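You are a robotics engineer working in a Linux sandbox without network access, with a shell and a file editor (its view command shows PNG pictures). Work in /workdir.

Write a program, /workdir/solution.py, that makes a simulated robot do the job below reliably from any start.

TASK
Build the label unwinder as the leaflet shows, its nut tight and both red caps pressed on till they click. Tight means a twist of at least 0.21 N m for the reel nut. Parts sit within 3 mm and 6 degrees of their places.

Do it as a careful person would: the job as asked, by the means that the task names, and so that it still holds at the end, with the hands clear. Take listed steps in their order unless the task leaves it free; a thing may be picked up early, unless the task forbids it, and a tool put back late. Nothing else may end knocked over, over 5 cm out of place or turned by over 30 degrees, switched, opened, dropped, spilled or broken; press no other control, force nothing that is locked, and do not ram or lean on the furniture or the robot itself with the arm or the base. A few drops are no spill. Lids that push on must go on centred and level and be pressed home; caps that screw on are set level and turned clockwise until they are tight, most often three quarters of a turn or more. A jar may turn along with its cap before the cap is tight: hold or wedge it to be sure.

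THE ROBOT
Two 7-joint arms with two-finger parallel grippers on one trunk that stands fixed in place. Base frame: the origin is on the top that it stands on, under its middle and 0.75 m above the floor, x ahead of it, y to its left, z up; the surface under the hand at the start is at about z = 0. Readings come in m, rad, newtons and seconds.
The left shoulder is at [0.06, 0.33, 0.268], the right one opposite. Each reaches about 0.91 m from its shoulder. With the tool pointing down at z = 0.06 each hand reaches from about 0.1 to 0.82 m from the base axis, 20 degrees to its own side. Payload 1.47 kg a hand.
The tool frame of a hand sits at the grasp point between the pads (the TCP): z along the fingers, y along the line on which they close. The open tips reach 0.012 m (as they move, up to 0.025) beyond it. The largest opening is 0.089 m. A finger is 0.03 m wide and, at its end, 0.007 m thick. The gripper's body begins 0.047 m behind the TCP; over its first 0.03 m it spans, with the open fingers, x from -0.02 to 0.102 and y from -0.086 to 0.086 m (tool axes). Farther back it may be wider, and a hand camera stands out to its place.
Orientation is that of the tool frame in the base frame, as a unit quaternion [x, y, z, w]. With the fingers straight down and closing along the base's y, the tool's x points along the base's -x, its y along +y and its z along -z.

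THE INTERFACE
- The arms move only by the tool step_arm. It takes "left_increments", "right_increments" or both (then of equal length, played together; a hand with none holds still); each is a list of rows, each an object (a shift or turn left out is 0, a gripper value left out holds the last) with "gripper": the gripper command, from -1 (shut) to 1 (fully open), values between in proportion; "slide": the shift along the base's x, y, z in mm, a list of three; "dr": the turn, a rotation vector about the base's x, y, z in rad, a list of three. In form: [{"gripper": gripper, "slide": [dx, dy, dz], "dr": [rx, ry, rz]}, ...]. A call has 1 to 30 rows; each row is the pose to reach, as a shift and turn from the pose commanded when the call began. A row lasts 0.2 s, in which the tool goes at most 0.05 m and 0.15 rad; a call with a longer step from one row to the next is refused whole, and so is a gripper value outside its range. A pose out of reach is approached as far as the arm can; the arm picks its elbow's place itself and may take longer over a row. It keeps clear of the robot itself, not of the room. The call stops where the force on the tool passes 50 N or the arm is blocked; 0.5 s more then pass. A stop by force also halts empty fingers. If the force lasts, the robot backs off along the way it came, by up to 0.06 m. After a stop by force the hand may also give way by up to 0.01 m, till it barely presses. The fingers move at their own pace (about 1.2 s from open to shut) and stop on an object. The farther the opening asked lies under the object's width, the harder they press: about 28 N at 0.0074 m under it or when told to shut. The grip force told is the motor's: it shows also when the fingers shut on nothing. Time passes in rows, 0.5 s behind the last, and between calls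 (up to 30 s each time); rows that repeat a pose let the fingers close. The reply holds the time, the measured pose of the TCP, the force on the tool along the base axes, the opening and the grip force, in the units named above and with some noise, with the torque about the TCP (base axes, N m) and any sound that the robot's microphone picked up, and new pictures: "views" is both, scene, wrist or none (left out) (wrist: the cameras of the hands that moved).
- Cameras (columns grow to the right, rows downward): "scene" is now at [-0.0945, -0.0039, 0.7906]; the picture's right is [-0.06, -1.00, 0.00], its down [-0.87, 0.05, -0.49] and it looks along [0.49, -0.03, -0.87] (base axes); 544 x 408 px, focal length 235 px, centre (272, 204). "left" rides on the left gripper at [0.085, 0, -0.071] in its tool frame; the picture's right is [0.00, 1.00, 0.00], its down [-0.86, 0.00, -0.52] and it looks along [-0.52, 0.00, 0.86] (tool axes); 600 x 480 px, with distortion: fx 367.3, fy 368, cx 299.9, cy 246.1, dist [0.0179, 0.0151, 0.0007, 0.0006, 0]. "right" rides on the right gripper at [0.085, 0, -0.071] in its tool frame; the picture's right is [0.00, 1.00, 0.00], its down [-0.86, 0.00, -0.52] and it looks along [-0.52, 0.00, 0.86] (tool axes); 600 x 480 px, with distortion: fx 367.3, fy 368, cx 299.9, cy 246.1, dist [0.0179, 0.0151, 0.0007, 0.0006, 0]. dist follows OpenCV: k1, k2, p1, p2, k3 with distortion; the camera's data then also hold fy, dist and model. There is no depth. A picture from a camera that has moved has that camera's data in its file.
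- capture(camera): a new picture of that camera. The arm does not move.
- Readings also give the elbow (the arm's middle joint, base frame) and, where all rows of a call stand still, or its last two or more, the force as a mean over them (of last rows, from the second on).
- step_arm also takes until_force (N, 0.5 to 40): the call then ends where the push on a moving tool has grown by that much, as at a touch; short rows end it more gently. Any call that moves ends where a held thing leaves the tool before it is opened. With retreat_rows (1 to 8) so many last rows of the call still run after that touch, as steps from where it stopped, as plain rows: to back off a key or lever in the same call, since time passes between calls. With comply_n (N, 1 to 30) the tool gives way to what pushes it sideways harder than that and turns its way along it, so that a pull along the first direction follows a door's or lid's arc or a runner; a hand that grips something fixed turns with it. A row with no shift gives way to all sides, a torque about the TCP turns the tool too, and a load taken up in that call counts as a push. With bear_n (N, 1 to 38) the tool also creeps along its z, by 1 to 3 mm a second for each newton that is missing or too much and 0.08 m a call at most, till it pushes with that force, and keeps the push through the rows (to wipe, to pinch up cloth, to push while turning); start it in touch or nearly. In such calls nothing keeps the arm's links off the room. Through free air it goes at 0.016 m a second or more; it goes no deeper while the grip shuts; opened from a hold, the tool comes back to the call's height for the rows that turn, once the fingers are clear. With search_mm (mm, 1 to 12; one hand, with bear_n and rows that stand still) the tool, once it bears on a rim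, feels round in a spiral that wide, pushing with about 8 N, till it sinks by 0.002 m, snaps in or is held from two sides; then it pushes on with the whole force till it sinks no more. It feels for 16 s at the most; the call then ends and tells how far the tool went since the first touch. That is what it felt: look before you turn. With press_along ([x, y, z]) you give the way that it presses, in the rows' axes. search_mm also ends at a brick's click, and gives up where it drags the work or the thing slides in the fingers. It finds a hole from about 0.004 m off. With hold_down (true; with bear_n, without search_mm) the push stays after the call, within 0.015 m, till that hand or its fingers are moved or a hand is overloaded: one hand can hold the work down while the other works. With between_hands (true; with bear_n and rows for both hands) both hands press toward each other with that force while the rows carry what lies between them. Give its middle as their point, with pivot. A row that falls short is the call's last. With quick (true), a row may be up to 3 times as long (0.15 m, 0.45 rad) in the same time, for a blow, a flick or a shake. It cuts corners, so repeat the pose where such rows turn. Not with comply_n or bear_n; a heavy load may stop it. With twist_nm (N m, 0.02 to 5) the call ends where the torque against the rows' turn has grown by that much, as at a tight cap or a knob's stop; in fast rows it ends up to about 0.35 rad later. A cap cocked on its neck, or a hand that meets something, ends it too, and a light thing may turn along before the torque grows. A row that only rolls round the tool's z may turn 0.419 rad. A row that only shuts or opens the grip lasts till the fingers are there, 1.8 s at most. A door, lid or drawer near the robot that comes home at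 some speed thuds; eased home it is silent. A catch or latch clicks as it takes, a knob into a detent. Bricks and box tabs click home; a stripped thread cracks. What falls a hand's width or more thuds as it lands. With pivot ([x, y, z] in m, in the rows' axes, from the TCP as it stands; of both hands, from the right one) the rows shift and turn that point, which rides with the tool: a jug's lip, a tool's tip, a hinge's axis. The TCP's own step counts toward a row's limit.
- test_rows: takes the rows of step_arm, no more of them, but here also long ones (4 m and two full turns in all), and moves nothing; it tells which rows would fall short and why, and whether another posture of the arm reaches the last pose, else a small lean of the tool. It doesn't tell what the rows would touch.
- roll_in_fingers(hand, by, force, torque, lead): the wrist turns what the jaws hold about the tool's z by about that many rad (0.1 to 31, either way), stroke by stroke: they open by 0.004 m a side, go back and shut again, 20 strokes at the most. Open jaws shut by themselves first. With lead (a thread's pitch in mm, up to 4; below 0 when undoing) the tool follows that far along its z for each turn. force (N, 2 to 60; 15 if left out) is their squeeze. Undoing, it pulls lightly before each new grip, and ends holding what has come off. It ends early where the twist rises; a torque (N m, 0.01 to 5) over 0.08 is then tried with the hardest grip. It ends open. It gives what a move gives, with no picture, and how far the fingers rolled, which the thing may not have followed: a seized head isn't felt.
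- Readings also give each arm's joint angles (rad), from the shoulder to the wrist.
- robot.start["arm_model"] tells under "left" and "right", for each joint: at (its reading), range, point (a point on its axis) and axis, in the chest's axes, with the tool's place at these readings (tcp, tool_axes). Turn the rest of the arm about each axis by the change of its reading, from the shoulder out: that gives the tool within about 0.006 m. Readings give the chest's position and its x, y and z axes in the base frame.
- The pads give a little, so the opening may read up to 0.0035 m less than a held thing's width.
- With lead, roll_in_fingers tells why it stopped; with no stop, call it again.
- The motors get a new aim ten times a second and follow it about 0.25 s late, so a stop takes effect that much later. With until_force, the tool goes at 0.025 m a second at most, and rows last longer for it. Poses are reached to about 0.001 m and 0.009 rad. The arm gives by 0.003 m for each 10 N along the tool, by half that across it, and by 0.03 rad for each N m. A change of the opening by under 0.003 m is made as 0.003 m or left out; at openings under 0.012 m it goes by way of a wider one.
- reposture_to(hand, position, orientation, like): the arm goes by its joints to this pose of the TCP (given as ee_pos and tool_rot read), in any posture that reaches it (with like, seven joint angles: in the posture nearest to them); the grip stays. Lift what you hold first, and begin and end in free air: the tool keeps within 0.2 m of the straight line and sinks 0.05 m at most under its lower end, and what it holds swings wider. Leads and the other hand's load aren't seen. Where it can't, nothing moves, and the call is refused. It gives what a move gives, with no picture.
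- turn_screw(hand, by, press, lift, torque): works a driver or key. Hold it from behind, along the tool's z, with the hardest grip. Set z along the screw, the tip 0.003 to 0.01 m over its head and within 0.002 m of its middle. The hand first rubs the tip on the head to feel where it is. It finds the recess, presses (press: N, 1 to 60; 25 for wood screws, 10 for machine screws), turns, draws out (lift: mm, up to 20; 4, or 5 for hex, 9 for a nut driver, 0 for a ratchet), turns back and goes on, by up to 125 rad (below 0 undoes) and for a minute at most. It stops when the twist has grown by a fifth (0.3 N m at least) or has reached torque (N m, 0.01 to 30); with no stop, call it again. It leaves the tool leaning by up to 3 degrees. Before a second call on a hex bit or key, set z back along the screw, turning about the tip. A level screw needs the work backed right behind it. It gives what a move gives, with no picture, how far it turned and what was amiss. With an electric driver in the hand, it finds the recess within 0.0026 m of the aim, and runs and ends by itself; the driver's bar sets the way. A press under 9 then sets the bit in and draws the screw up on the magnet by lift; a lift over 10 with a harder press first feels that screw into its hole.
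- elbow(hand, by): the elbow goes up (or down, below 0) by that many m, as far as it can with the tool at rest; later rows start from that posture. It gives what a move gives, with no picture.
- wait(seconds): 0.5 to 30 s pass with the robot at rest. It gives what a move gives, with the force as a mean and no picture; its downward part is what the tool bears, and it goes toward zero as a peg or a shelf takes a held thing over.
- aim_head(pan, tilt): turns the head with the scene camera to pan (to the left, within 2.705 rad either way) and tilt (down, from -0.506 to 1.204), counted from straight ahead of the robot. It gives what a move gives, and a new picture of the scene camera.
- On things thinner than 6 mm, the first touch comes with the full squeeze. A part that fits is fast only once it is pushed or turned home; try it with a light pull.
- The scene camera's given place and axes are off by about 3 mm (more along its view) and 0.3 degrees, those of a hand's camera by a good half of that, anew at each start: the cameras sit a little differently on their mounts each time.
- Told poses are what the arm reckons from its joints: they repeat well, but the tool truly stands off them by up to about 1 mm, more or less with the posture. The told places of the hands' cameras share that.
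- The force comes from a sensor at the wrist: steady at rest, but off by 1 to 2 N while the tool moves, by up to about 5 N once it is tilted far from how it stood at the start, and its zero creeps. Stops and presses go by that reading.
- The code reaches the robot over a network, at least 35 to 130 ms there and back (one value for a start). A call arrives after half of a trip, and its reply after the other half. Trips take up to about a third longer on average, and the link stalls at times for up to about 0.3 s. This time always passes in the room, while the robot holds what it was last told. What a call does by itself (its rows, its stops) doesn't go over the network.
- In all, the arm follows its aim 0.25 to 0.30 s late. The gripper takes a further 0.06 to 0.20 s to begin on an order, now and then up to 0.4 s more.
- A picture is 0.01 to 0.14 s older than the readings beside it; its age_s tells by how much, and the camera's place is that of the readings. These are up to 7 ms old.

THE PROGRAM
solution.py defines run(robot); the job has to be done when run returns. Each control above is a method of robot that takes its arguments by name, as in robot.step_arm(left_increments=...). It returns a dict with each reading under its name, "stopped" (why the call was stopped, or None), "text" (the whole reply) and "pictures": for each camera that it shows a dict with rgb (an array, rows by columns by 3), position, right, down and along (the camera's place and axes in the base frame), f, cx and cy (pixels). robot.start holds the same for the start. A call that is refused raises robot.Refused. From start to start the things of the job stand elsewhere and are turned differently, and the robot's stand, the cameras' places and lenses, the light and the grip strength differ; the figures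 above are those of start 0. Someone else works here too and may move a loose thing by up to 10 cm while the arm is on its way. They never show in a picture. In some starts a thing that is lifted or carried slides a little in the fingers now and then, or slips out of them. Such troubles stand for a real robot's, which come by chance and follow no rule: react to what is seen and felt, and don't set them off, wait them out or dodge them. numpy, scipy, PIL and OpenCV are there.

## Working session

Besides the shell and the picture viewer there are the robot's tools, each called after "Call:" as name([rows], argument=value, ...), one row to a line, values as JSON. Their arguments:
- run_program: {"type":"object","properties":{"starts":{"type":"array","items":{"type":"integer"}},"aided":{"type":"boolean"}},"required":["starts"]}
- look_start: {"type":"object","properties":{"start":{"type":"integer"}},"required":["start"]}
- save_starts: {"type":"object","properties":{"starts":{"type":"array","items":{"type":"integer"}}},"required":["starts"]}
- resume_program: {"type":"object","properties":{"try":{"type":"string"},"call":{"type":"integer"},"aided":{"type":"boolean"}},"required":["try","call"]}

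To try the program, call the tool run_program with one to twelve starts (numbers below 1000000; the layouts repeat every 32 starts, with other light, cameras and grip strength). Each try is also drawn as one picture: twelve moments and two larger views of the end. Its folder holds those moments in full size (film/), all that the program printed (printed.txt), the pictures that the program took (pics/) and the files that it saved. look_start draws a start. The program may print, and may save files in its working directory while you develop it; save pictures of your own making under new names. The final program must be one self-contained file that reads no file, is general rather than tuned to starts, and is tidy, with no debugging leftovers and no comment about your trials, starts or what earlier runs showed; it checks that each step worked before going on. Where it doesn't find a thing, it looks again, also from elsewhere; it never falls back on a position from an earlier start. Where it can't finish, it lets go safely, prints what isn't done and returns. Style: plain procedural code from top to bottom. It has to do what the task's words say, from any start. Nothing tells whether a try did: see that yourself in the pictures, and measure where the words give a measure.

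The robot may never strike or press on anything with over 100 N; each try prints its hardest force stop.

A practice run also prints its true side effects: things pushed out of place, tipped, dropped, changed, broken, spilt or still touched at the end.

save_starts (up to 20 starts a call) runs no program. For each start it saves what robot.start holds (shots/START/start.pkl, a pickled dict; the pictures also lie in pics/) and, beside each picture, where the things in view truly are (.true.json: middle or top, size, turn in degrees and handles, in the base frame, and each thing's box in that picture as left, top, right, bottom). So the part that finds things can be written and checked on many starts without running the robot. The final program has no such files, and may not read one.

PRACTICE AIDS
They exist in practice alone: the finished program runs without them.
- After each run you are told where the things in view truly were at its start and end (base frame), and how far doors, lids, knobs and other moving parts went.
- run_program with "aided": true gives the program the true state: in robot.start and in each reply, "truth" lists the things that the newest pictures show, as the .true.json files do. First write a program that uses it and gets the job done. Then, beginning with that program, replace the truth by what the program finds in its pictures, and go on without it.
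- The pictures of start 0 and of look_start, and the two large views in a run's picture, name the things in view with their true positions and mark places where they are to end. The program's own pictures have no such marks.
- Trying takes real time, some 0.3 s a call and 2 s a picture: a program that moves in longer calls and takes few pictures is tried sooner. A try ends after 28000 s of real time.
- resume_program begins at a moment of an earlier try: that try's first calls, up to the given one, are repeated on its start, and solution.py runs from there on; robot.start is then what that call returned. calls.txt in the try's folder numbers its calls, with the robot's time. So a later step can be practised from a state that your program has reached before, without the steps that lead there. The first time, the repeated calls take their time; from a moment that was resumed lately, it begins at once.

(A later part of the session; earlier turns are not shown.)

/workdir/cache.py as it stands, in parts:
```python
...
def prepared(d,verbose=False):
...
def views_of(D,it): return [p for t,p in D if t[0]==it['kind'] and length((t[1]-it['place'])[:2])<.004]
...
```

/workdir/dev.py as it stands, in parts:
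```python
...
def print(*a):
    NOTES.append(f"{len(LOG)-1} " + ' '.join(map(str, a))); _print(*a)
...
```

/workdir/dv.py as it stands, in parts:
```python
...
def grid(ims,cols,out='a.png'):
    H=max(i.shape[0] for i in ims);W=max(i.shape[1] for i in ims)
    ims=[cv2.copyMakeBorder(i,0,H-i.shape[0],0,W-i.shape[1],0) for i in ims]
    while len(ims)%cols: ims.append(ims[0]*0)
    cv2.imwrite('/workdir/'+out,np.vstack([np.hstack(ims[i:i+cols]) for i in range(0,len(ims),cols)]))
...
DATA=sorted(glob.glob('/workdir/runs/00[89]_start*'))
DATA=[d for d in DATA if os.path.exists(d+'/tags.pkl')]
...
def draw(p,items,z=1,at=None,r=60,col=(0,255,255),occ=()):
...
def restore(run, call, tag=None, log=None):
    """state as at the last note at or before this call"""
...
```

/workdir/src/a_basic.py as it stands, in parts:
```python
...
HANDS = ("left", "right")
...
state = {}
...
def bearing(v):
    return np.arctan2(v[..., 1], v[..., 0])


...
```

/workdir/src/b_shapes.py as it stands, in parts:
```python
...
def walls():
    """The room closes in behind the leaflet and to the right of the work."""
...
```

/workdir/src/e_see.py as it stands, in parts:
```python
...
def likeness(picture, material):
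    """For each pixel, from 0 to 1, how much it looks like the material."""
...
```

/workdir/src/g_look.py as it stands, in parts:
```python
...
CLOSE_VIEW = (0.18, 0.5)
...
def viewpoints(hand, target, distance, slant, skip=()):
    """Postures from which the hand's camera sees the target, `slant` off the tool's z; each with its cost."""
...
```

```bash
cd /workdir && cat dev.py dv.py ed.py build.sh exp.sh resume.py inject.py e3.py sm.py
```

```text
# ================= DEV
import pickle, time, traceback
np.set_printoptions(precision=1, suppress=True, linewidth=200)
LOG = []; NOTES = []; T0 = time.time(); _print = print
def print(*a):
    NOTES.append(f"{len(LOG)-1} " + ' '.join(map(str, a))); _print(*a)
def _fmt(x, ref=None):
    if isinstance(x, dict):
        s = f"{x['kind']} {x['place']*1000} ax{x['frame'][:,2].round(2).tolist()} s={x.get('support',0):.2f}"
        return s
    if isinstance(x, (np.ndarray,)): return str(x*1000)
    if isinstance(x, (float, np.floating)): return f"{x:.4g}"
    if isinstance(x, str): return x[:70]
    return str(x)
def note(*a):
    if len(a) == 3 and isinstance(a[1], dict) and isinstance(a[2], dict):
        s = f"{a[0]} {a[1]['kind']} s={a[1].get('support',0):.2f} d={(a[1]['place']-a[2]['place'])*1000} rot={np.degrees(turn_between(a[2]['frame'],a[1]['frame']))}"
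    else: s = ' '.join(_fmt(x) for x in a)
    NOTES.append(f"{len(LOG)-1} {s}")
    STATES.append((len(LOG)-1, a[0], pickle.dumps({k: v for k, v in state.items() if k not in ('robot', 'pictures', 'reading')})))
STATES = []
class Spy:
    def __init__(s, robot):
        s._r = robot; s.start = robot.start; s.Refused = robot.Refused; LOG.append(('start', {}, s._slim(robot.start)))
    def _slim(s, r):
        r = dict(r); r['pictures'] = {k: {**v, 'rgb': cv2.imencode('.png', v['rgb'][:, :, ::-1])[1]} for k, v in r.get('pictures', {}).items()}
        return r
    def __getattr__(s, n):
        def f(**k):
            r = getattr(s._r, n)(**k); LOG.append((n, k, s._slim(r)))
            if r.get('heard'): NOTES.append(f"{len(LOG)-1} HEARD {r['heard']}")
            return r
        return f
_run = run
def run(robot):
    try: _run(Spy(robot))
    except Exception: NOTES.append(traceback.format_exc()); raise
    finally:
        NOTES.append(f"real {time.time()-T0:.0f}s cpu {time.process_time():.0f}s")
        pickle.dump(LOG, open('log.pkl', 'wb')); pickle.dump(STATES, open('states.pkl', 'wb')); open('notes.txt', 'w').write('\n'.join(NOTES) + '\n')
import glob,pickle,cv2,numpy as np,os,sys
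for f in sorted(glob.glob('/workdir/src/[a-y]_*.py')): exec(compile(open(f).read(),f,'exec'))
np.set_printoptions(precision=4,suppress=True,linewidth=200)
def load(run):
    d=glob.glob(f'/workdir/runs/{run}*')[0] if not os.path.exists(str(run)) else run
    log=pickle.load(open(d+'/log.pkl','rb'))
    for n,k,r in log:
        for p in r.get('pictures',{}).values(): p['rgb']=cv2.imdecode(p['rgb'],1)[:,:,::-1].copy()
    return log
def raws(log): return [(c,p) for n,k,r in log for c,p in r.get('pictures',{}).items()]
def gam(im,g=.7): return (255*(im[:,:,::-1]/255.)**g).astype('u1').copy()
def grid(ims,cols,out='a.png'):
    H=max(i.shape[0] for i in ims);W=max(i.shape[1] for i in ims)
    ims=[cv2.copyMakeBorder(i,0,H-i.shape[0],0,W-i.shape[1],0) for i in ims]
    while len(ims)%cols: ims.append(ims[0]*0)
    cv2.imwrite('/workdir/'+out,np.vstack([np.hstack(ims[i:i+cols]) for i in range(0,len(ims),cols)]))
def rawproj(p,X):
    d=np.array(X)-p['position']; x=np.stack([d@p['right'],d@p['down'],d@p['along']],-1)
    K=np.array([[p['f'],0,p['cx']],[0,p.get('fy',p['f']),p['cy']],[0,0,1]])
    return cv2.projectPoints(x.reshape(-1,3),np.zeros(3),np.zeros(3),K,np.array(p.get('dist',[0.]*5),float))[0][:,0]
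def rawray(p,uv):
    K=np.array([[p['f'],0,p['cx']],[0,p.get('fy',p['f']),p['cy']],[0,0,1]])
    x=cv2.undistortPoints(np.array([[uv]],float),K,np.array(p.get('dist',[0.]*5),float))[0,0]
    return np.array(p['position']),unit(x[0]*np.array(p['right'])+x[1]*np.array(p['down'])+p['along'])
def tri(obs):
    A=0;b=0
    for p,uv in obs:
        o,d=rawray(p,uv);M=np.eye(3)-np.outer(d,d);A=A+M;b=b+M@o
    X=np.linalg.solve(A,b); return X,[np.round(rawproj(p,X)[0]-uv,1) for p,uv in obs]
DATA=sorted(glob.glob('/workdir/runs/00[89]_start*'))
DATA=[d for d in DATA if os.path.exists(d+'/tags.pkl')]
def dataset(d):
    log=load(d); tags,th=pickle.load(open(d+'/tags.pkl','rb')); P=raws(log)[3:]
    state.update(reading=log[0][2],arm_model=log[0][2]['arm_model'],chest=np.array([0,0,.268]),things=th,load=dict(left=None,right=None))
    return [(t if t!='scene' else ('scene',None),c,p) for t,(c,p) in zip(tags,P)],th
def crop(p,X,r,z):
    u=rawproj(p,[X])[0]; return cv2.resize(cv2.getRectSubPix(gam(p['rgb']),(2*r,2*r),(float(u[0]),float(u[1]))),None,fx=z,fy=z,interpolation=cv2.INTER_CUBIC)
def developed(d,M=None):
    """-> list of (tag,picture), truth things; sets state"""
    log=load(d); tags,th=pickle.load(open(d+'/tags.pkl','rb'))
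    state.clear(); state.update({'arm_model':log[0][2]['arm_model'],'chest':np.array([0,0,.268]),'things':[],'load':dict(left=None,right=None),'mount':M or {},'table colour':{}})
    out=[]
    for n,k,r in log[1:]:
        if 'left_ee_pos' in r: state['reading']=r
        for c,p in r.get('pictures',{}).items():
            t=tags[len(out)]; out.append((t if t!='scene' else ('scene',None),develop(c,p)))
    return out,th
def draw(p,items,z=1,at=None,r=60,col=(0,255,255),occ=()):
    im=gam(p['rgb']); o=np.zeros(2)
    if at is not None:
        u=project(p,np.array(at))[0].round(); o=u-r; im=cv2.getRectSubPix(im,(2*r+1,2*r+1),(float(u[0]),float(u[1])))
    im=cv2.resize(im,None,fx=z,fy=z,interpolation=cv2.INTER_CUBIC)
    for it in items:
        X,_,_,_,seen=match_edges(it['kind'],it['place'][None],it['frame'][None],p,2,occ)
        for u in project(p,X[seen])[0]:
            v=((u-o+.5)*z-.5).round().astype(int)
            if 0<=v[0]<im.shape[1] and 0<=v[1]<im.shape[0]: im[v[1]:v[1]+1+(z>2.5),v[0]:v[0]+1+(z>2.5)]=col
    return im
def note(*a): pass
def restore(run, call, tag=None, log=None):
    """state as at the last note at or before this call"""
    d=sorted(glob.glob(f'/workdir/runs/{run}*'))[0]
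    log=log or load(d); S=[s for s in pickle.load(open(d+'/states.pkl','rb')) if s[0]<=call and (tag is None or s[1]==tag)]
    state.clear(); state.update(pickle.loads(S[-1][2]))
    first=next(i for i,(n,k,r) in enumerate(log) if n=='capture')
    def rd(i): return next(log[j][2] for j in range(i,-1,-1) if 'left_ee_pos' in log[j][2])
    def pic(i):
        keep=state.get('reading'); state['reading']=rd(i); (c,p),=log[i][2]['pictures'].items(); q=develop(c,p); state['reading']=keep; return q
    state['reading']=rd(call); state['pictures']=[pic(first)]
    return log,pic
import re
def sub(f, a, b, n=1):
    f='/workdir/src/'+f
    s=open(f).read()
    assert s.count(a)>=1, (f,a)
    assert n is None or s.count(a)==n, (f,a,s.count(a))
    open(f,'w').write(s.replace(a,b))
def func(f, name, new):
    """replace a top-level function"""
    f='/workdir/src/'+f
    s=open(f).read()
    m=re.search(r'^(@functools.cache\n)?def '+name+r'\(.*?(?=\n\n\n|\n*\Z)', s, re.S|re.M)
    assert m,(f,name)
    new=new.strip('\n')
    if new: open(f,'w').write(s[:m.start()]+new+s[m.end():])
    else: open(f,'w').write(s[:m.start()].rstrip('\n')+s[m.end():] if m.start() else s[m.end():])
#!/bin/sh
cd /workdir; cat src/[a-y]_*.py dev.py > solution.py; python3 -m py_compile solution.py && wc -l solution.py
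#!/bin/sh
cd /workdir; cat src/[a-y]_*.py dev.py resume.py $1 > solution.py; python3 -m py_compile solution.py

def resumed(robot, run, call):
    S = [s for s in pickle.load(open(f'/workdir/runs/{run}/states.pkl', 'rb')) if s[0] <= call]
    state.update(pickle.loads(S[-1][2])); state.update(robot=robot, reading=robot.start)
    log = pickle.load(open(f'/workdir/runs/{run}/log.pkl', 'rb'))
    raw = next(r['pictures']['scene'] for n, k, r in log if n == 'capture')
    raw['rgb'] = cv2.imdecode(raw['rgb'], 1)[:, :, ::-1].copy()
    state['pictures'] = [develop('scene', raw)]

# ---- fault injection (dev)
NAMES={'unwinder base':'base','reel disc':'disc','pickup label roll':'roll','brass bush':'bush','guide roller':'roller','peel plate':'plate','reel nut':'nut','pin cap':'cap','reel board':'reel board','guide board':'guide board','unwinder leaflet':'leaflet'}
RNG = {}
def rng():
    if not RNG: RNG[0] = np.random.default_rng(int(abs(LOG[0][2]['left_ee_pos'][0] * 1e4 + LOG[0][2]['right_ee_pos'][1] * 1e6)))
    return RNG[0]
def truth(kind):
    r = command('capture', camera='scene')
    return [t for t in r.get('truth', []) if NAMES.get(t['name']) == kind]
def fumble(hand, seat):
    load = state['load'][hand]
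    plan = fittings(hand, load, seat)
    now, facing = pose_of(hand)
    goal = chain(hand, plan[0]['joints'])[0][0] if plan else now + 0.05 * UP
    end = now + rng().uniform(0.15, 0.9) * (goal - now)
    n = int(length(end - now) / 0.04) + 2
    path = converge(hand, np.tile(joints_of(hand), (8, 1)), np.linspace(now, end, 8), facing, 12)[0]
    if not (comfortable(path).all() and keeps_off(hand, path, obstacles(hand))): end = now + 0.04 * UP; n = 3
    rows = [dict(slide=(1000 * (end - now) * (i + 1) / n).tolist(), gripper=-1 if i < n - 3 else min(1, 2 * (load['width'] + 0.008) / FULL_OPENING - 1)) for i in range(n)]
    play(hand, rows); command('wait', seconds=2); play(hand, [dict(gripper=-1)])
    note('DROP', load['kind'], pose_of(hand)[0], str([(t['centre'], t['tilt'], t['yaw']) for t in truth(load['kind'])]).replace(' ', ''))
_line_up = line_up
DONE = set()
def line_up(hand, seat):
    key = tuple(seat)
    if key not in DONE:
        DONE.add(key)
        if rng().uniform() < CHANCE.get(state['load'][hand]['kind'], 0):
            fumble(hand, seat); check_hold(hand)
    return _line_up(hand, seat)
CHANCE = dict(bush=.6, disc=.5, roll=.7, nut=.7, roller=.5, cap=.5)
_survey = survey
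def survey():
    _survey()
    try:
        take('plate', STEPS[-1][1]); hand = carrier(); fumble(hand, STEPS[-1][1]); carrier()
        near = state['last seen']['plate'] * [1, 1, 0]
        note('PLATE wide'); views(viewer(near, WIDE_VIEW), near, WIDE_VIEW, 2)
        T = [t for i in range(len(LOG) - 12, len(LOG)) for t in LOG[i][2].get('truth', []) if t['name'] == 'peel plate']
        c = np.array(T[-1]['centre'])
        note('PLATE close', str(T[-1])); views(viewer(c, CLOSE_VIEW), c, CLOSE_VIEW, 3)
        state['things'].append(thing('disc' if 0 else 'plate', c, turn([0, np.pi / 2 * (T[-1]['tilt'] > 45), 0]), sure=True))
    except (Trouble, IndexError) as t: print('plate', t)
STEPS_ALL = STEPS
_do_step = do_step
def do_step(kind, seat):
    if kind == 'plate': return
    try: _do_step(kind, seat)
    except Failure as f:
        print('FAILURE', f)
        if carrier(): set_down(carrier(), seat)
        raise
# short summary of runs
import sys,glob,re
for d in sorted(glob.glob(f'/workdir/runs/{sys.argv[1]}*')):
    cur=''
    try: lines=open(d+'/notes.txt').readlines()
    except OSError: print(d,'no notes'); continue
    last=''
    for l in lines:
        w=l.split()
        if len(w)<2: continue
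        t=w[1]
        if t=='plan':
            m=re.search(r'(left|right) (True|False) (\S+)',l); cur+=f" |{w[0]} {w[2]}:{m[1][0]}"+('' if m[2]=='True' else f'*{float(m[3]):.0f}')
        elif t=='search': cur+='S'
        elif t=='left': cur+='v'
        elif t=='press': cur+='p'
        elif t=='DROP': cur+=' DROP'
        elif t=='push': cur+=f' |{w[0]} PUSH'
        elif t=='confirm': cur+=f"c{float(w[2]):.1f}"
        elif t in('Trying','Stopped:','no') or 'Error' in l or t=='HEARD' and 'snap' not in l:
            s=l.strip().split(' ',1)[1].replace('Trying again: ','')[:60]
            cur+='+' if s==last and cur[-1] in '>+' else f" <{w[0]} {s}>"; last=s
        elif w[0]=='real': cur+=' '+l.strip()
    print(d.split('/')[-1],cur)
```

```bash
cd /workdir && python3 sm.py 020; cat runs/020_start57/notes.txt; cat lay.py t8.py
```

```text
020_start33  |18 plate:r DROP |41 bush:rvc0.9 |60 disc:r <70 HEARD thud> DROP <73 the disc has left the fingers.> |77 disc:rvc0.8 |108 roll:r DROP <123 the roll has left the fingers.> |127 roll:rvc0.9 |146 disc:r DROP <159 the disc has left the fingers.> |163 disc:rvc0.7 |181 nut:rvvc0.8 |206 roller:rvc0.9 |226 roller:rvvvc0.9 |254 cap:rvvppc0.9 |283 cap:rvvppc0.9 real 1041s cpu 38s
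020_start38  |28 plate:r DROP |51 bush:l DROP <64 the bush has left the fingers.> |68 bush:lvvSvc0.8 |88 disc:lvvvSvc0.8 |114 roll:r <126 HEARD thud> DROP <129 the roll has left the fingers.> |134 roll:lvc0.8 |153 disc:rvc0.6 |173 nut:r DROP <186 the nut has left the fingers.> |195 nut:l*-45 |215 nut:lvvc0.8 |240 roller:r DROP <254 the roller has left the fingers.> |263 roller:rvvc0.8 |287 roller:r*65 |311 roller:rvvc0.8c0.8 |340 cap:r DROP <354 the cap has left the fingers.> |358 cap:rvvppc0.9 |385 cap:r*-75 <389 the cap is not where it was.> |406 cap:l*-75 |427 cap:l*90 <430 the cap is the other way round.> |434 cap:l*90 <437 the cap is the other way round.> |441 cap:l*90 <444 the cap is the other way round.> |448 cap:l*90 <451 the cap is the other way round.> |455 cap:l*90 <458 the cap is the other way round.> |462 cap:l*90 <465 the cap is the other way round.> |469 cap:l*90 <472 the cap is the other way round.> |476 cap:l*90 <479 the cap is the other way round.> <479 Stopped: the cap could not be fitted. Not fitted: cap, plate> real 1439s cpu 76s
020_start43  |17 plate:r DROP |37 bush:l DROP <50 the bush has left the fingers.> |54 bush:lvvSvc0.9 |74 disc:lvc0.8 |100 roll:l*-45 |123 roll:l DROP <136 the roll has left the fingers.> |140 roll:lvc0.9 |159 disc:rvvSvc0.7 |189 nut:r DROP <205 the nut has left the fingers.> |214 nut:l*65 |235 nut:lvvSvc0.9 |262 roller:r DROP <278 the roller has left the fingers.> |282 roller:rvc0.8c0.8 |306 roller:rvc0.9c0.8 |330 cap:rvvpc0.9 |355 cap:r DROP <368 the cap has left the fingers.> <377 there is no way to take the cap.>+++++++ <405 Stopped: the cap could not be fitted. Not fitted: cap, plate> real 1315s cpu 59s
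020_start45  |17 plate:r DROP |40 bush:r <50 HEARD thud> DROP <53 the bush has left the fingers.> |68 bush:l*75 |90 bush:l <98 the fingers did not get round the bush.> <107 there is no way to take the bush.>++++++ <138 Stopped: the bush could not be fitted. Not fitted: bush, dis> real 288s cpu 36s
020_start57  <25 Stopped: the left hand finds no place to look from. Not fitt> real 57s cpu 10s
020_start63  |17 plate:r DROP |40 bush:rvc0.9 |70 disc:lvc0.8 |95 roll:lvc0.8 |115 disc:r*-20 |138 disc:rvvSvc0.8 |168 nut:l*45 |189 nut:l <199 HEARD thud> DROP <202 the nut has left the fingers.> <220 there is no way to take the nut.>+++++++ <288 Stopped: the nut could not be fitted. Not fitted: nut, rolle> real 733s cpu 106s
3 fixture leaflet [ 442. -104.    0.] ax[0.0, 0.0, 1.0] s=2.31
3 fixture base [ 338. -168.    0.] ax[0.0, 0.0, 1.0] s=1.23
3 fixture reel board [198.  56.   0.] ax[0.0, 0.0, 1.0] s=1.23
3 fixture guide board [ 466. -388.    0.] ax[0.0, 0.0, 1.0] s=1.12
9 find base base [ 333.8 -167.     0.9] ax[-0.0, -0.0, 1.0] s=0.56 base [ 331.8 -162.3    0.9] ax[-0.0, 0.0, 1.0] s=0.79 base [ 327.9 -164.9    1.1] ax[0.0, 0.0, 1.0] s=0.83
13 ends cap 0 -13.53
13 spot cap [ 478.5 -472.3   16. ] ax[0.0, 0.0, 1.0] s=0.92
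13 ends cap 0 6.704
13 spot cap [ 402.6 -302.2    7.3] ax[-0.48, 0.86, 0.15] s=0.68
20 find base base [ 332.6 -167.7   -0.1] ax[-0.0, 0.0, 1.0] s=0.76 base [ 334.  -166.2   -0.2] ax[-0.0, 0.0, 1.0] s=0.66 base [ 332.5 -165.6   -0.3] ax[-0.0, 0.0, 1.0] s=0.77
25 ends cap 0 16.8
25 inspect cap [ 405.9 -306.9    8.2] ax[0.46, -0.89, 0.0] s=0.73
25 spot roller [ 356.2 -356.8   35.5] ax[0.0, 0.0, 1.0] s=0.74
25 spot roller [ 598.7 -461.8   25.2] ax[-0.42, 0.5, 0.76] s=0.53
25 Stopped: the left hand finds no place to look from. Not fitted: bush, disc, roll, disc, nut, roller, roller, cap, cap, plate.
real 57s cpu 10s
import json,glob,sys,pickle,numpy as np,cv2
L=list(range(32)); L[9]=41; L[16]=48
def things(s):
    th={}
    for c in ['scene','left','right']:
        try: d=json.load(open(f'shots/{s}/pics/000_{c}.true.json'))
        except: continue
        for t in d['things']:
            if 'centre' in t and 'size' in t: th[(t['name'],tuple(t['centre']))]=t
    return [th[k] for k in sorted(th)]
if __name__=='__main__':
  ims=[]
  for s in L:
    S=380; im=np.full((360,480,3),255,np.uint8)
    P=lambda x,y:(int(240-y*S),int(330-x*S))
    for sy in(.33,-.33): cv2.circle(im,P(.06,sy),int(.05*S),(0,0,0),1)
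    cv2.circle(im,P(0,0),int(.04*S),(0,0,0),1)
    for t in things(s):
        n=t['name'];c=t['centre'];sz=t['size'];a=np.radians(t['yaw'])
        col={'brass bush':(0,170,220),'guide roller':(200,0,200),'pin cap':(0,0,255),'reel disc':(160,140,0),'reel nut':(0,0,0),'pickup label roll':(0,160,0)}.get(n,(100,100,100))
        R=np.array([[np.cos(a),-np.sin(a)],[np.sin(a),np.cos(a)]])
        if n in('unwinder base','reel board','guide board','unwinder leaflet','peel plate'):
            pts=[np.array(c[:2])+R@np.array([i*sz[0]/2,j*sz[1]/2]) for i,j in[(1,1),(1,-1),(-1,-1),(-1,1)]]
            cv2.polylines(im,[np.array([P(*p) for p in pts])],True,col,1)
            if n=='unwinder base': cv2.line(im,P(*c[:2]),P(*(np.array(c[:2])+R@[.115,0])),col,1)
        else:
            cv2.circle(im,P(*c[:2]),int(sz[0]/2*S),col,-1 if t['tilt']>5 else 1)
            if t['tilt']>5: cv2.putText(im,str(t['tilt']),P(c[0],c[1]-.02),0,.35,col)
    cv2.putText(im,str(s),(5,20),0,.7,(0,0,0)); cv2.rectangle(im,(0,0),(479,359),(0,0,0))
    ims.append(im)
  for k in range(2):
    cv2.imwrite(f'lay{k}.png',np.vstack([np.hstack(ims[k*16+i*4:k*16+i*4+4]) for i in range(4)]))
# offline planning check on truth (upright/tilt approximations)
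from dv import *
import lay,time,pickle
NAMES={'unwinder base':'base','reel disc':'disc','pickup label roll':'roll','brass bush':'bush','guide roller':'roller','peel plate':'plate','reel nut':'nut','pin cap':'cap','reel board':'reel board','guide board':'guide board','unwinder leaflet':'leaflet'}
from cache import *
for i in [int(a) for a in sys.argv[1:]]:
    D,th,F=prepared(DATA[i]); state['things']=[t for t in F]; state['pictures']=[D[0][1]]
    state.update({'active':'right','failed grips':[]})
    for b in F[2:]:
        tr=[t for t in th if t['kind']==b['kind']]
        if tr: b.update(place=tr[0]['place'],frame=tr[0]['frame'])
    for t in th:
        if t['kind'] in GRIPS:
            P=views_of(D,t); state['things'].append(find_part(t['kind'],P,t['place'],.02) if t['tilt'] else t)
    r=dict(state['reading'])
    for h in HANDS:
        q=np.append(PARKED,0); r[h+'_joint angles']=q; r[h+'_ee_pos']=chain(h,q)[0][0]
    state['reading']=r; o=[]
    for k,seat in STEPS:
        t0=time.time(); L=[(it,plan_grip(it,seat)) for it in known(k) if 'seat' not in it]
        if not L: continue
        it,g=min(L,key=lambda p:p[1]['cost'] if p[1] else 99)
        o.append(f"{k}{tilt(it):.0f}:"+(f"{g['hand'][0]}{'' if g['direct'] else '*'+str(round(np.degrees(g['load']['slant'])))} {g['cost']:.1f}" if g else 'NONE')+f" {time.time()-t0:.0f}s")
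        it['seat']=seat; move_base(F[1]['place'],F[1]['frame'])
    print(DATA[i][-7:],' | '.join(o),flush=True)
```

```bash
cd /workdir && export OMP_NUM_THREADS=1 OPENBLAS_NUM_THREADS=1 && cat > u1.py <<'E'
from dv import *
log,pic=restore('020_start57',25)
for t in state['things']: print(t['kind'],t['place'],np.degrees(bearing(t['frame'][:,0])))
print(walls())
T=np.array([.5987,-.4618,.025])
for h in HANDS:
    j,s,c=viewpoints(h,T,*CLOSE_VIEW)
    print(h,np.sort(c)[:10])
for i,(n,k,r) in enumerate(log):
    if n=='capture': print(i,k)
for t in log[3][2]['truth']: print(t['name'],t.get('centre'),t.get('tilt'),t.get('yaw'))
grid([draw(pic(i),state['things']) for i in (3,11,13)],3)
E
python3 u1.py
```

```text
leaflet [ 0.4425 -0.103   0.0013] -58.32787393615352
base [ 0.3328 -0.1665  0.    ] -54.31815586038886
reel board [0.198 0.056 0.   ] 123.00000000000001
guide board [ 0.4602 -0.3842 -0.    ] -58.15460908356312
plate [ 0.5259 -0.4141  0.038 ] -58.15460908356312
cap [ 0.4785 -0.4723  0.016 ] -3.508354649267438e-15
cap [ 0.4059 -0.3069  0.0082] -62.46796781110371
roller [ 0.3562 -0.3568  0.0355] -3.508354649267438e-15
[{'centre': array([1.3652, 0.467 , 1.0017]), 'frame': array([[ 0.5251,  0.8511, -0.0007],
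       [-0.8511,  0.5251,  0.0004],
       [ 0.0007,  0.0004,  1.    ]]), 'half': array([2.   , 0.915, 1.   ]), 'round': False}, {'centre': array([ 1.0884, -1.1508,  1.0021]), 'frame': array([[ 0.5251,  0.8511, -0.0007],
       [-0.8511,  0.5251,  0.0004],
       [ 0.0007,  0.0004,  1.    ]]), 'half': array([0.7684, 2.    , 1.    ]), 'round': False}]
left [inf inf inf inf inf inf inf inf inf inf]
right [0.2093 0.2292 0.2606 0.2921 0.6894 0.7015 0.7143 0.7198 0.7272 0.7396]
3 {'camera': 'scene'}
5 {'camera': 'right'}
7 {'camera': 'right'}
9 {'camera': 'right'}
11 {'camera': 'right'}
13 {'camera': 'right'}
16 {'camera': 'left'}
18 {'camera': 'left'}
20 {'camera': 'left'}
22 {'camera': 'left'}
25 {'camera': 'left'}
unwinder base [0.332, -0.166, 0.054] 0 -54.0
reel disc [0.192, 0.131, 0.019] 0 -56.0
reel disc [0.259, 0.031, 0.019] 0 -56.0
pickup label roll [0.111, 0.076, 0.029] 0 -56.0
brass bush [0.136, -0.034, 0.013] 31 -115.0
guide roller [0.596, -0.452, 0.009] 90 -150.0
guide roller [0.357, -0.357, 0.036] 0 41.0
peel plate [0.527, -0.414, 0.038] 0 -58.0
reel nut [0.479, -0.402, 0.016] 0 -165.0
pin cap [0.404, -0.304, 0.008] 88 -153.0
pin cap [0.479, -0.472, 0.016] 0 -169.0
right window handle [0.588, 0.167, 0.527] None None
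```

View /workdir/a.png

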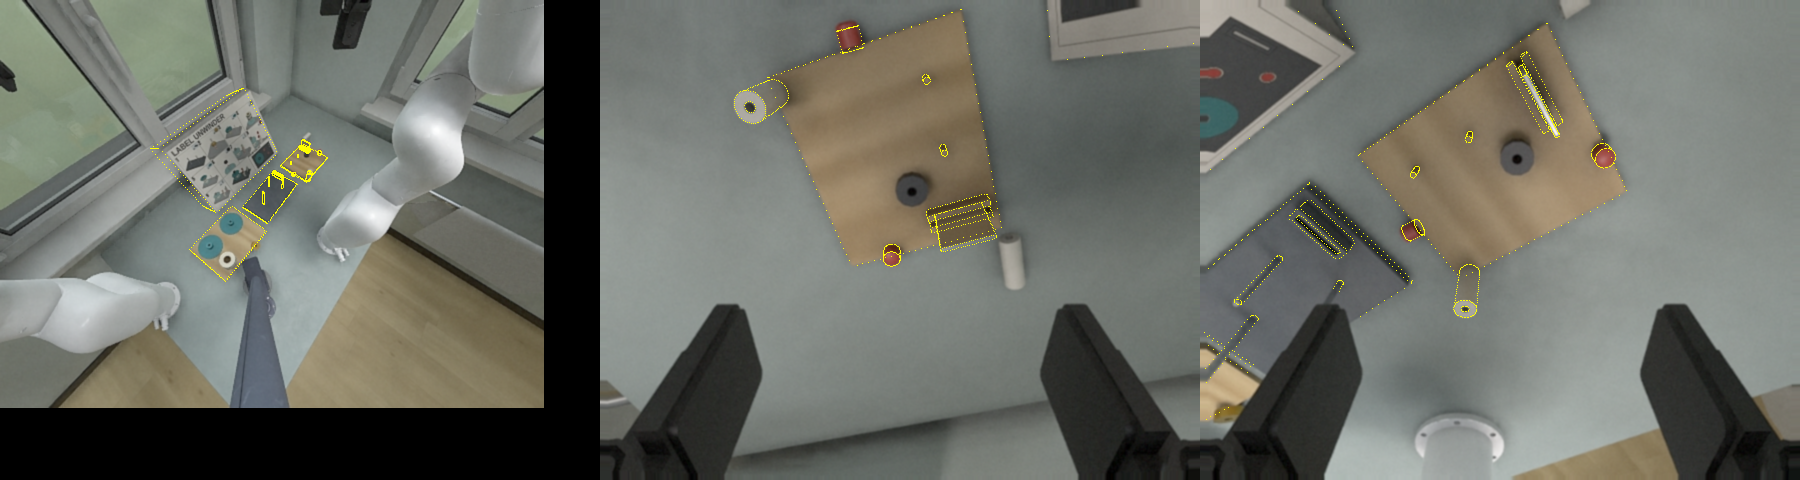

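```bash
cd /workdir && export OMP_NUM_THREADS=1 OPENBLAS_NUM_THREADS=1 && grep -n -A14 '^36[0-9] DROP' runs/020_start43/notes.txt | cut -c1-200; grep -A14 '^20[0-9] DROP' runs/020_start63/notes.txt | cut -c1-200;  grep -A34 '^5[0-9] DROP' runs/020_start45/notes.txt | cut -c1-200; awk '$1>=383 && $1<=440' runs/020_start38/notes.txt | cut -c1-200
```

```text
163:368 DROP cap [ 320.9 -260.4  112. ] [([0.341,-0.454,0.008],180,-83.0),([0.328,-0.195,0.08],0,-110.0)]
164-368 Trying again: the cap has left the fingers.
165-372 ends cap 0 16.8
166-372 spot cap [ 340.9 -455.9    6.5] ax[-0.01, -0.02, -1.0] s=0.93
167-377 ends cap 0 33.6
168-377 inspect cap [ 341.8 -456.3    5.7] ax[0.0, -0.0, -1.0] s=0.96
169-377 Trying again: there is no way to take the cap.
170-381 ends cap 0 33.6
171-381 inspect cap [ 341.8 -455.8    6.3] ax[0.0, 0.0, -1.0] s=0.95
172-381 Trying again: there is no way to take the cap.
173-385 ends cap 0 33.6
174-385 inspect cap [ 341.8 -455.7    6.5] ax[0.0, 0.0, -1.0] s=0.95
175-385 Trying again: there is no way to take the cap.
176-389 ends cap 0 33.6
177-389 inspect cap [ 341.8 -454.8    7.4] ax[-0.0, 0.0, -1.0] s=0.95
202 DROP nut [ 275.9 -146.4  169.4] [([0.293,-0.184,0.024],180,-156.0)]
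202 Trying again: the nut has left the fingers.
206 spot nut [ 289.3 -184.    24.7] ax[0.36, 0.03, 0.93] s=0.63
211 inspect nut [ 287.6 -186.6   25.2] ax[0.07, -0.05, 1.0] s=0.38
215 spot nut [ 288.8 -183.4   25.9] ax[0.52, -0.11, 0.85] s=0.56
220 inspect nut [ 292.4 -183.2   23.7] ax[-0.01, -0.01, -1.0] s=0.61
220 Trying again: there is no way to take the nut.
225 inspect nut [ 284.2 -193.7   30.6] ax[-0.58, -0.59, 0.56] s=0.36
229 spot nut [ 290.  -182.7   24.2] ax[0.28, -0.14, 0.95] s=0.56
234 inspect nut [ 291.6 -183.6   23.7] ax[0.01, -0.02, -1.0] s=0.67
234 Trying again: there is no way to take the nut.
239 inspect nut [ 289.5 -187.6   26.3] ax[-0.31, -0.5, 0.81] s=0.39
243 spot nut [423.7 -98.3  17.6] ax[-0.61, -0.45, -0.65] s=0.62
247 inspect nut [ 392.4 -128.6   20.9] ax[-0.56, -0.58, 0.59] s=0.25
251 spot nut [ 292.6 -181.6   27.1] ax[-0.31, -0.39, 0.87] s=0.48
53 DROP bush [341.6  10.9 148.4] [([0.33,0.058,0.015],90,-142.0)]
53 Trying again: the bush has left the fingers.
57 spot bush [330.3  58.9  13.9] ax[-0.61, 0.79, 0.0] s=0.67
64 find base base [317.4 -63.7   0.9] ax[-0.0, 0.0, 1.0] s=0.69 base [313.8 -61.3  -0. ] ax[-0.0, -0.0, 1.0] s=0.84 base [312.8 -64.9   0.7] ax[0.01, -0.0, 1.0] s=0.72
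68 inspect bush [329.8  57.8  14.7] ax[0.61, -0.79, 0.0] s=0.80
68 plan bush [329.8  57.8  14.7] ax[0.61, -0.79, 0.0] s=0.80 left False 75 [-8.   0.  19.7] 0.048 4.572
71 hover bush s=0.86 d=[-1.3  0.7 -0.3] rot=[0.  0.  0.2]
74 grip left [-0.  -0.4  0.2] 0.0297 None
77 load bush s=0.72 d=[-0.3  1.  -0. ] rot=[0.  0.1 0. ]
77 set down [ 110.8 -157.3   27.3] 60 0 1.402
90 inspect bush [  99.7 -151.1    6. ] ax[0.0, 0.0, 1.0] s=0.89
90 plan bush [  99.7 -151.1    6. ] ax[0.0, 0.0, 1.0] s=0.89 left True 0 [ 0.   0.  21.2] 0.048 0.6031
93 hover bush s=0.87 d=[-0.3 -0.3 -0. ] rot=[ 0.1  0.  -0. ]
96 grip left [-0.4  0.3 -0.1] 0 None
98 Trying again: the fingers did not get round the bush.
102 inspect bush [  99.7 -151.1    6. ] ax[0.0, 0.0, 1.0] s=0.00
107 spot bush [   9.9 -166.3    6. ] ax[0.0, 0.0, 1.0] s=0.85
107 Trying again: there is no way to take the bush.
113 inspect bush [  10.  -166.1    6. ] ax[0.0, 0.0, 1.0] s=0.91
113 Trying again: there is no way to take the bush.
118 inspect bush [   9.9 -166.     6. ] ax[0.0, 0.0, 1.0] s=0.90
118 Trying again: there is no way to take the bush.
123 inspect bush [  10.2 -165.9    6. ] ax[0.0, 0.0, 1.0] s=0.90
123 Trying again: there is no way to take the bush.
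128 inspect bush [  10.  -165.9    6. ] ax[0.0, 0.0, 1.0] s=0.91
128 Trying again: there is no way to take the bush.
133 inspect bush [  10.3 -166.     6. ] ax[0.0, 0.0, 1.0] s=0.91
133 Trying again: there is no way to take the bush.
138 inspect bush [  10. -166.    6.] ax[0.0, 0.0, 1.0] s=0.90
138 Trying again: there is no way to take the bush.
138 FAILURE the bush could not be fitted
138 Stopped: the bush could not be fitted. Not fitted: bush, disc, roll, disc, nut, roller, roller, cap, cap, plate.
real 288s cpu 36s
385 confirm 0.8798 0.7247 [-0.  -0.3  0.4] 129.1
385 plan cap [ 471.2 -247.5    8.4] ax[0.47, -0.88, -0.02] s=0.68 right False -75 [-9.   0.  19.7] 0.032 9.262
389 hover cap s=0.15 d=[-1.1 -0.1  0. ] rot=[-0. -0. -0.]
389 Trying again: the cap is not where it was.
395 ends cap 0 -14.4
395 inspect cap [ 471.2 -247.5    8. ] ax[0.0, 0.0, 1.0] s=0.00
400 ends cap 3.723 3.423
400 spot cap [ 411.9 -261.8    6.4] ax[-0.31, 0.95, 0.05] s=0.78
406 ends cap 11.28 0
406 inspect cap [ 411.6 -260.8    8.3] ax[-0.31, 0.95, 0.07] s=0.71
406 plan cap [ 411.6 -260.8    8.3] ax[-0.31, 0.95, 0.07] s=0.71 left False -75 [-9.   0.  21.7] 0.032 9.849
410 hover cap s=0.71 d=[ 0.2 -0.1  0. ] rot=[-0.2 -0.1  0.5]
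410 ends cap 4.169 0
413 grip left [-0.2  0.4  0.3] 0.0157 None
416 load cap s=0.89 d=[ 0.4 -0.9  0. ] rot=[-0.   2.7  0. ]
416 set down [ 299.1 -304.3   31.5] 10 0 5.342
427 ends cap 0 16.12
427 inspect cap [ 297.7 -302.2    7.7] ax[-0.01, -1.0, -0.06] s=0.73
427 plan cap [ 297.7 -302.2    7.7] ax[-0.01, -1.0, -0.06] s=0.73 left False 90 [ 1.  0. 22.] 0.032 8.463
430 hover cap s=0.88 d=[ 1.   0.1 -0.1] rot=[ 0.  -0.   0.5]
430 ends cap 0 14.04
430 Trying again: the cap is the other way round.
434 ends cap 0 16.21
434 inspect cap [ 297.8 -302.1    8. ] ax[0.0, -1.0, -0.08] s=0.67
434 plan cap [ 297.8 -302.1    8. ] ax[0.0, -1.0, -0.08] s=0.67 left False 90 [ 1.  0. 22.] 0.032 8.464
437 hover cap s=0.90 d=[ 0.9  0.2 -0. ] rot=[-0.1  0.  -0.2]
437 ends cap 0 14.3
437 Trying again: the cap is the other way round.
```

```bash
cd /workdir && export OMP_NUM_THREADS=1 OPENBLAS_NUM_THREADS=1 && cat > u1.py <<'E'
from dv import *
log,pic=restore('020_start38',430)
C=[i for i,(n,k,r) in enumerate(log) if n=='capture' and 400<i<=430]
print(C)
ims=[]
for i in C[-3:]:
    p=pic(i)
    for t in log[i][2]['truth']:
        if t['name']=='pin cap': print(i,t)
    at=np.array([.2977,-.3022,.008])
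    ims.append(draw(p,[],4,at,50))
    q=dict(p,rgb=np.dstack([likeness(p,'hole')*255]*3))
    ims.append(draw(q,[],4,at,50))
grid(ims,4)
E
python3 u1.py
```

```text
Traceback (most recent call last):
  File "/workdir/u1.py", line 2, in <module>
    log,pic=restore('020_start38',430)
            ~~~~~~~^^^^^^^^^^^^^^^^^^^
  File "/workdir/dv.py", line 63, in restore
    log=log or load(d); S=[s for s in pickle.load(open(d+'/states.pkl','rb')) if s[0]<=call and (tag is None or s[1]==tag)]
               ~~~~^^^
  File "/workdir/dv.py", line 6, in load
    log=pickle.load(open(d+'/log.pkl','rb'))
                    ~~~~^^^^^^^^^^^^^^^^^^^
FileNotFoundError: [Errno 2] No such file or directory: '/workdir/runs/020_start38/log.pkl'
```

View /workdir/a.png

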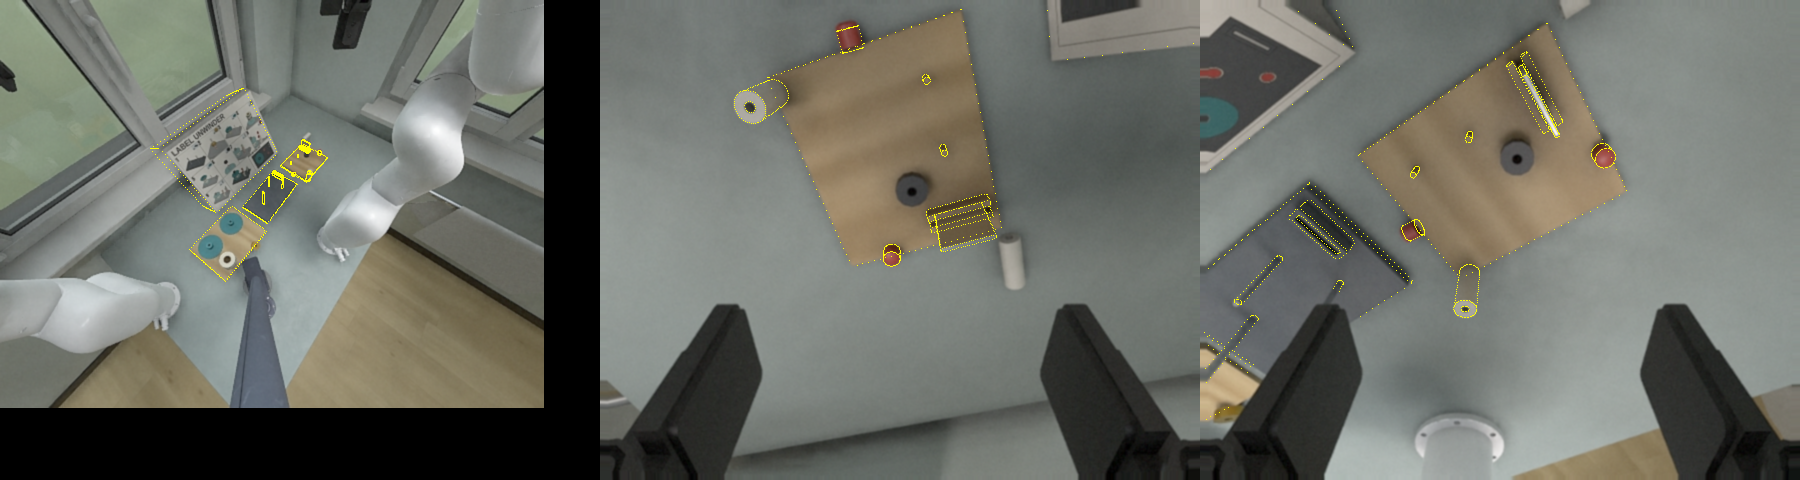

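```bash
cd /workdir && ls -la runs/020_start*/ | head -80; df -h . | tail -1
```

```text
runs/020_start33/:
total 27416
drwxr-xr-x  2 agent agent     4096 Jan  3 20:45 .
drwxr-xr-x 43 agent agent     4096 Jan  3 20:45 ..
-rw-r--r--  1 agent agent     6517 Jan  1  1970 calls.txt
-rw-r--r--  1 agent agent  1375089 Jan  1  1970 film.png
-rw-r--r--  1 agent agent 25918123 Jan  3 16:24 log.pkl
-rw-r--r--  1 agent agent     8435 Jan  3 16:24 notes.txt
-rw-r--r--  1 agent agent      158 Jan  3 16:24 printed.txt
-rw-r--r--  1 agent agent    88197 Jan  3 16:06 solution.py
-rw-r--r--  1 agent agent   654521 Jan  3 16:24 states.pkl

runs/020_start38/:
total 2408
drwxr-xr-x  2 agent agent    4096 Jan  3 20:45 .
drwxr-xr-x 43 agent agent    4096 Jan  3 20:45 ..
-rw-r--r--  1 agent agent   10361 Jan  1  1970 calls.txt
-rw-r--r--  1 agent agent 1308257 Jan  1  1970 film.png
-rw-r--r--  1 agent agent   13694 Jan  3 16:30 notes.txt
-rw-r--r--  1 agent agent     782 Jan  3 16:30 printed.txt
-rw-r--r--  1 agent agent   88197 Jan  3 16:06 solution.py
-rw-r--r--  1 agent agent 1023340 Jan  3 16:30 states.pkl

runs/020_start43/:
total 2232
drwxr-xr-x  2 agent agent    4096 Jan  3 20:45 .
drwxr-xr-x 43 agent agent    4096 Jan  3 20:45 ..
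-rw-r--r--  1 agent agent    8664 Jan  1  1970 calls.txt
-rw-r--r--  1 agent agent 1319158 Jan  1  1970 film.png
-rw-r--r--  1 agent agent   11128 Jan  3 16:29 notes.txt
-rw-r--r--  1 agent agent     747 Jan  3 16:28 printed.txt
-rw-r--r--  1 agent agent   88197 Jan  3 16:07 solution.py
-rw-r--r--  1 agent agent  832533 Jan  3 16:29 states.pkl

runs/020_start45/:
total 18208
drwxr-xr-x  2 agent agent     4096 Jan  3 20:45 .
drwxr-xr-x 43 agent agent     4096 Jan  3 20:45 ..
-rw-r--r--  1 agent agent     2944 Jan  1  1970 calls.txt
-rw-r--r--  1 agent agent  1251662 Jan  1  1970 film.png
-rw-r--r--  1 agent agent 17054918 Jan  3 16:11 log.pkl
-rw-r--r--  1 agent agent     3827 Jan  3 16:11 notes.txt
-rw-r--r--  1 agent agent      585 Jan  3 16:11 printed.txt
-rw-r--r--  1 agent agent    88197 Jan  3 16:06 solution.py
-rw-r--r--  1 agent agent   223791 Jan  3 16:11 states.pkl

runs/020_start57/:
total 5956
drwxr-xr-x  2 agent agent    4096 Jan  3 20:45 .
drwxr-xr-x 43 agent agent    4096 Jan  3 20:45 ..
-rw-r--r--  1 agent agent     552 Jan  1  1970 calls.txt
-rw-r--r--  1 agent agent 1179334 Jan  1  1970 film.png
-rw-r--r--  1 agent agent 4759831 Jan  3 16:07 log.pkl
-rw-r--r--  1 agent agent    1127 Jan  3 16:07 notes.txt
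-rw-r--r--  1 agent agent     126 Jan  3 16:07 printed.txt
-rw-r--r--  1 agent agent   88197 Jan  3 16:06 solution.py
-rw-r--r--  1 agent agent   43506 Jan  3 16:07 states.pkl

runs/020_start63/:
total 30004
drwxr-xr-x  2 agent agent     4096 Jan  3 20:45 .
drwxr-xr-x 43 agent agent     4096 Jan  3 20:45 ..
-rw-r--r--  1 agent agent     6231 Jan  1  1970 calls.txt
-rw-r--r--  1 agent agent  1371391 Jan  1  1970 film.png
-rw-r--r--  1 agent agent 28749821 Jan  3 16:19 log.pkl
-rw-r--r--  1 agent agent     6992 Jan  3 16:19 notes.txt
-rw-r--r--  1 agent agent      544 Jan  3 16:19 printed.txt
-rw-r--r--  1 agent agent    88197 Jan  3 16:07 solution.py
-rw-r--r--  1 agent agent   479427 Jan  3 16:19 states.pkl
/dev/vda        252G  2.0G   80G   3% /
```

```bash
cd /workdir && export OMP_NUM_THREADS=1 OPENBLAS_NUM_THREADS=1 && cat cache.py q6.py && python3 - <<'E'
import re
s=open('/workdir/dev.py').read()
s=s.replace("cv2.imencode('.png', v['rgb'][:, :, ::-1])[1]","cv2.imencode('.jpg', v['rgb'][:, :, ::-1], [cv2.IMWRITE_JPEG_QUALITY, 97, cv2.IMWRITE_JPEG_SAMPLING_FACTOR, cv2.IMWRITE_JPEG_SAMPLING_FACTOR_444])[1]")
open('/workdir/dev.py','w').write(s)
E
cat > u1.py <<'E'
from dv import *
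log,pic=restore('020_start57',25)
im=log[25][2]['pictures']['left']['rgb']
print(len(cv2.imencode('.jpg', im, [cv2.IMWRITE_JPEG_QUALITY, 97, cv2.IMWRITE_JPEG_SAMPLING_FACTOR, cv2.IMWRITE_JPEG_SAMPLING_FACTOR_444])[1]))
ims=[]
for i in (22,25):
    p=pic(i); at=np.array([.4059,-.3069,.008])
    ims.append(draw(p,[],4,at,40))
from cache import *
for d in DATA:
    D,th,F=prepared(d)
    for t in th:
        if t['kind']=='cap' and t['tilt']>30:
            for p in views_of(D,t): ims.append(draw(p,[],4,t['place'],40))
grid(ims[:18],6)
E
python3 u1.py
```

```text
from dv import *
def scene_fixtures(sc):
    out=[]
    for k in('leaflet','base','reel board','guide board'):
        out.append(rough_fixture(k,[sc],np.array([.35,-.02,0]),.42,TRUNK+[s for t in out for s in body(t)]))
    return out
def prepared(d,verbose=False):
    D,th=developed(d); F=scene_fixtures(D[0][1]); b=F[1]; cov=TRUNK+body(F[0]); o=[]
    for h in HANDS:
        Q=[p for t,p in D if t[0]=='base' and p['camera']==h]
        if not Q: continue
        r=rough_fixture('base',Q,b['place'],.03,cov)
        S=[exact_fixture(r,[p],cov) for p in Q]
        pl=calibrate(h,Q,S); F[1]=dict(S[0],place=pl)
        tb=[t for t in th if t['kind']=='base'][0]
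        o.append(f"{h[0]} {[round(s['support'],2) for s in S]} {((pl-tb['place'])*1000).round(1)[:2]} {[round(float(np.degrees(turn_between(tb['frame'],s['frame'])[2])),1) for s in S]} m{(state['mount'][h]*1000).round(1)}")
    M=state['mount']; D,th=developed(d,M)
    P=[p for t,p in D if t[0] in('base',)+BOARDS]
    F[0]=exact_fixture(rough_fixture('leaflet',P+[D[0][1]],F[0]['place'],.03,TRUNK),P,body(F[1])); tr=[t for t in th if t['kind']=='leaflet'][0]
    o=[((F[0]['place']-tr['place'])@tr['frame']*1000).round(0)]
    if verbose: print(d[-7:],*o)
    return D,th,F
def views_of(D,it): return [p for t,p in D if t[0]==it['kind'] and length((t[1]-it['place'])[:2])<.004]
def tilt(it): return float(np.degrees(np.arccos(np.clip(it['frame'][2,2],-1,1))))
from cache import *
def note(*a):
    if a[0]=='ends': o.append(f"({a[2]:.1f} {a[3]:.1f})")
import dv; dv.note=note
for i in [int(a) for a in sys.argv[1:]]:
    D,th,F=prepared(DATA[i]); state['things']=list(F); o=[]
    for b in F[2:]:
        tr=[t for t in th if t['kind']==b['kind']]
        if tr: b.update(place=tr[0]['place'],frame=tr[0]['frame'])
    for t in th:
        if t['kind'] not in('cap','nut'): continue
        for nm,P in (('W',[p for g,p in D if g[0]=='guide board']),('C',views_of(D,t))):
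            if not P: continue
            o.append(t['kind']+nm)
            it=find_part(t['kind'],P,t['place'],.02)
            o.append(f"{it['support']:.2f} e{length(it['place']-t['place'])*1000:.0f} {tilt(it):.0f}/{t['tilt']} |")
    print(DATA[i][-2:],' '.join(o),flush=True)
69745
```

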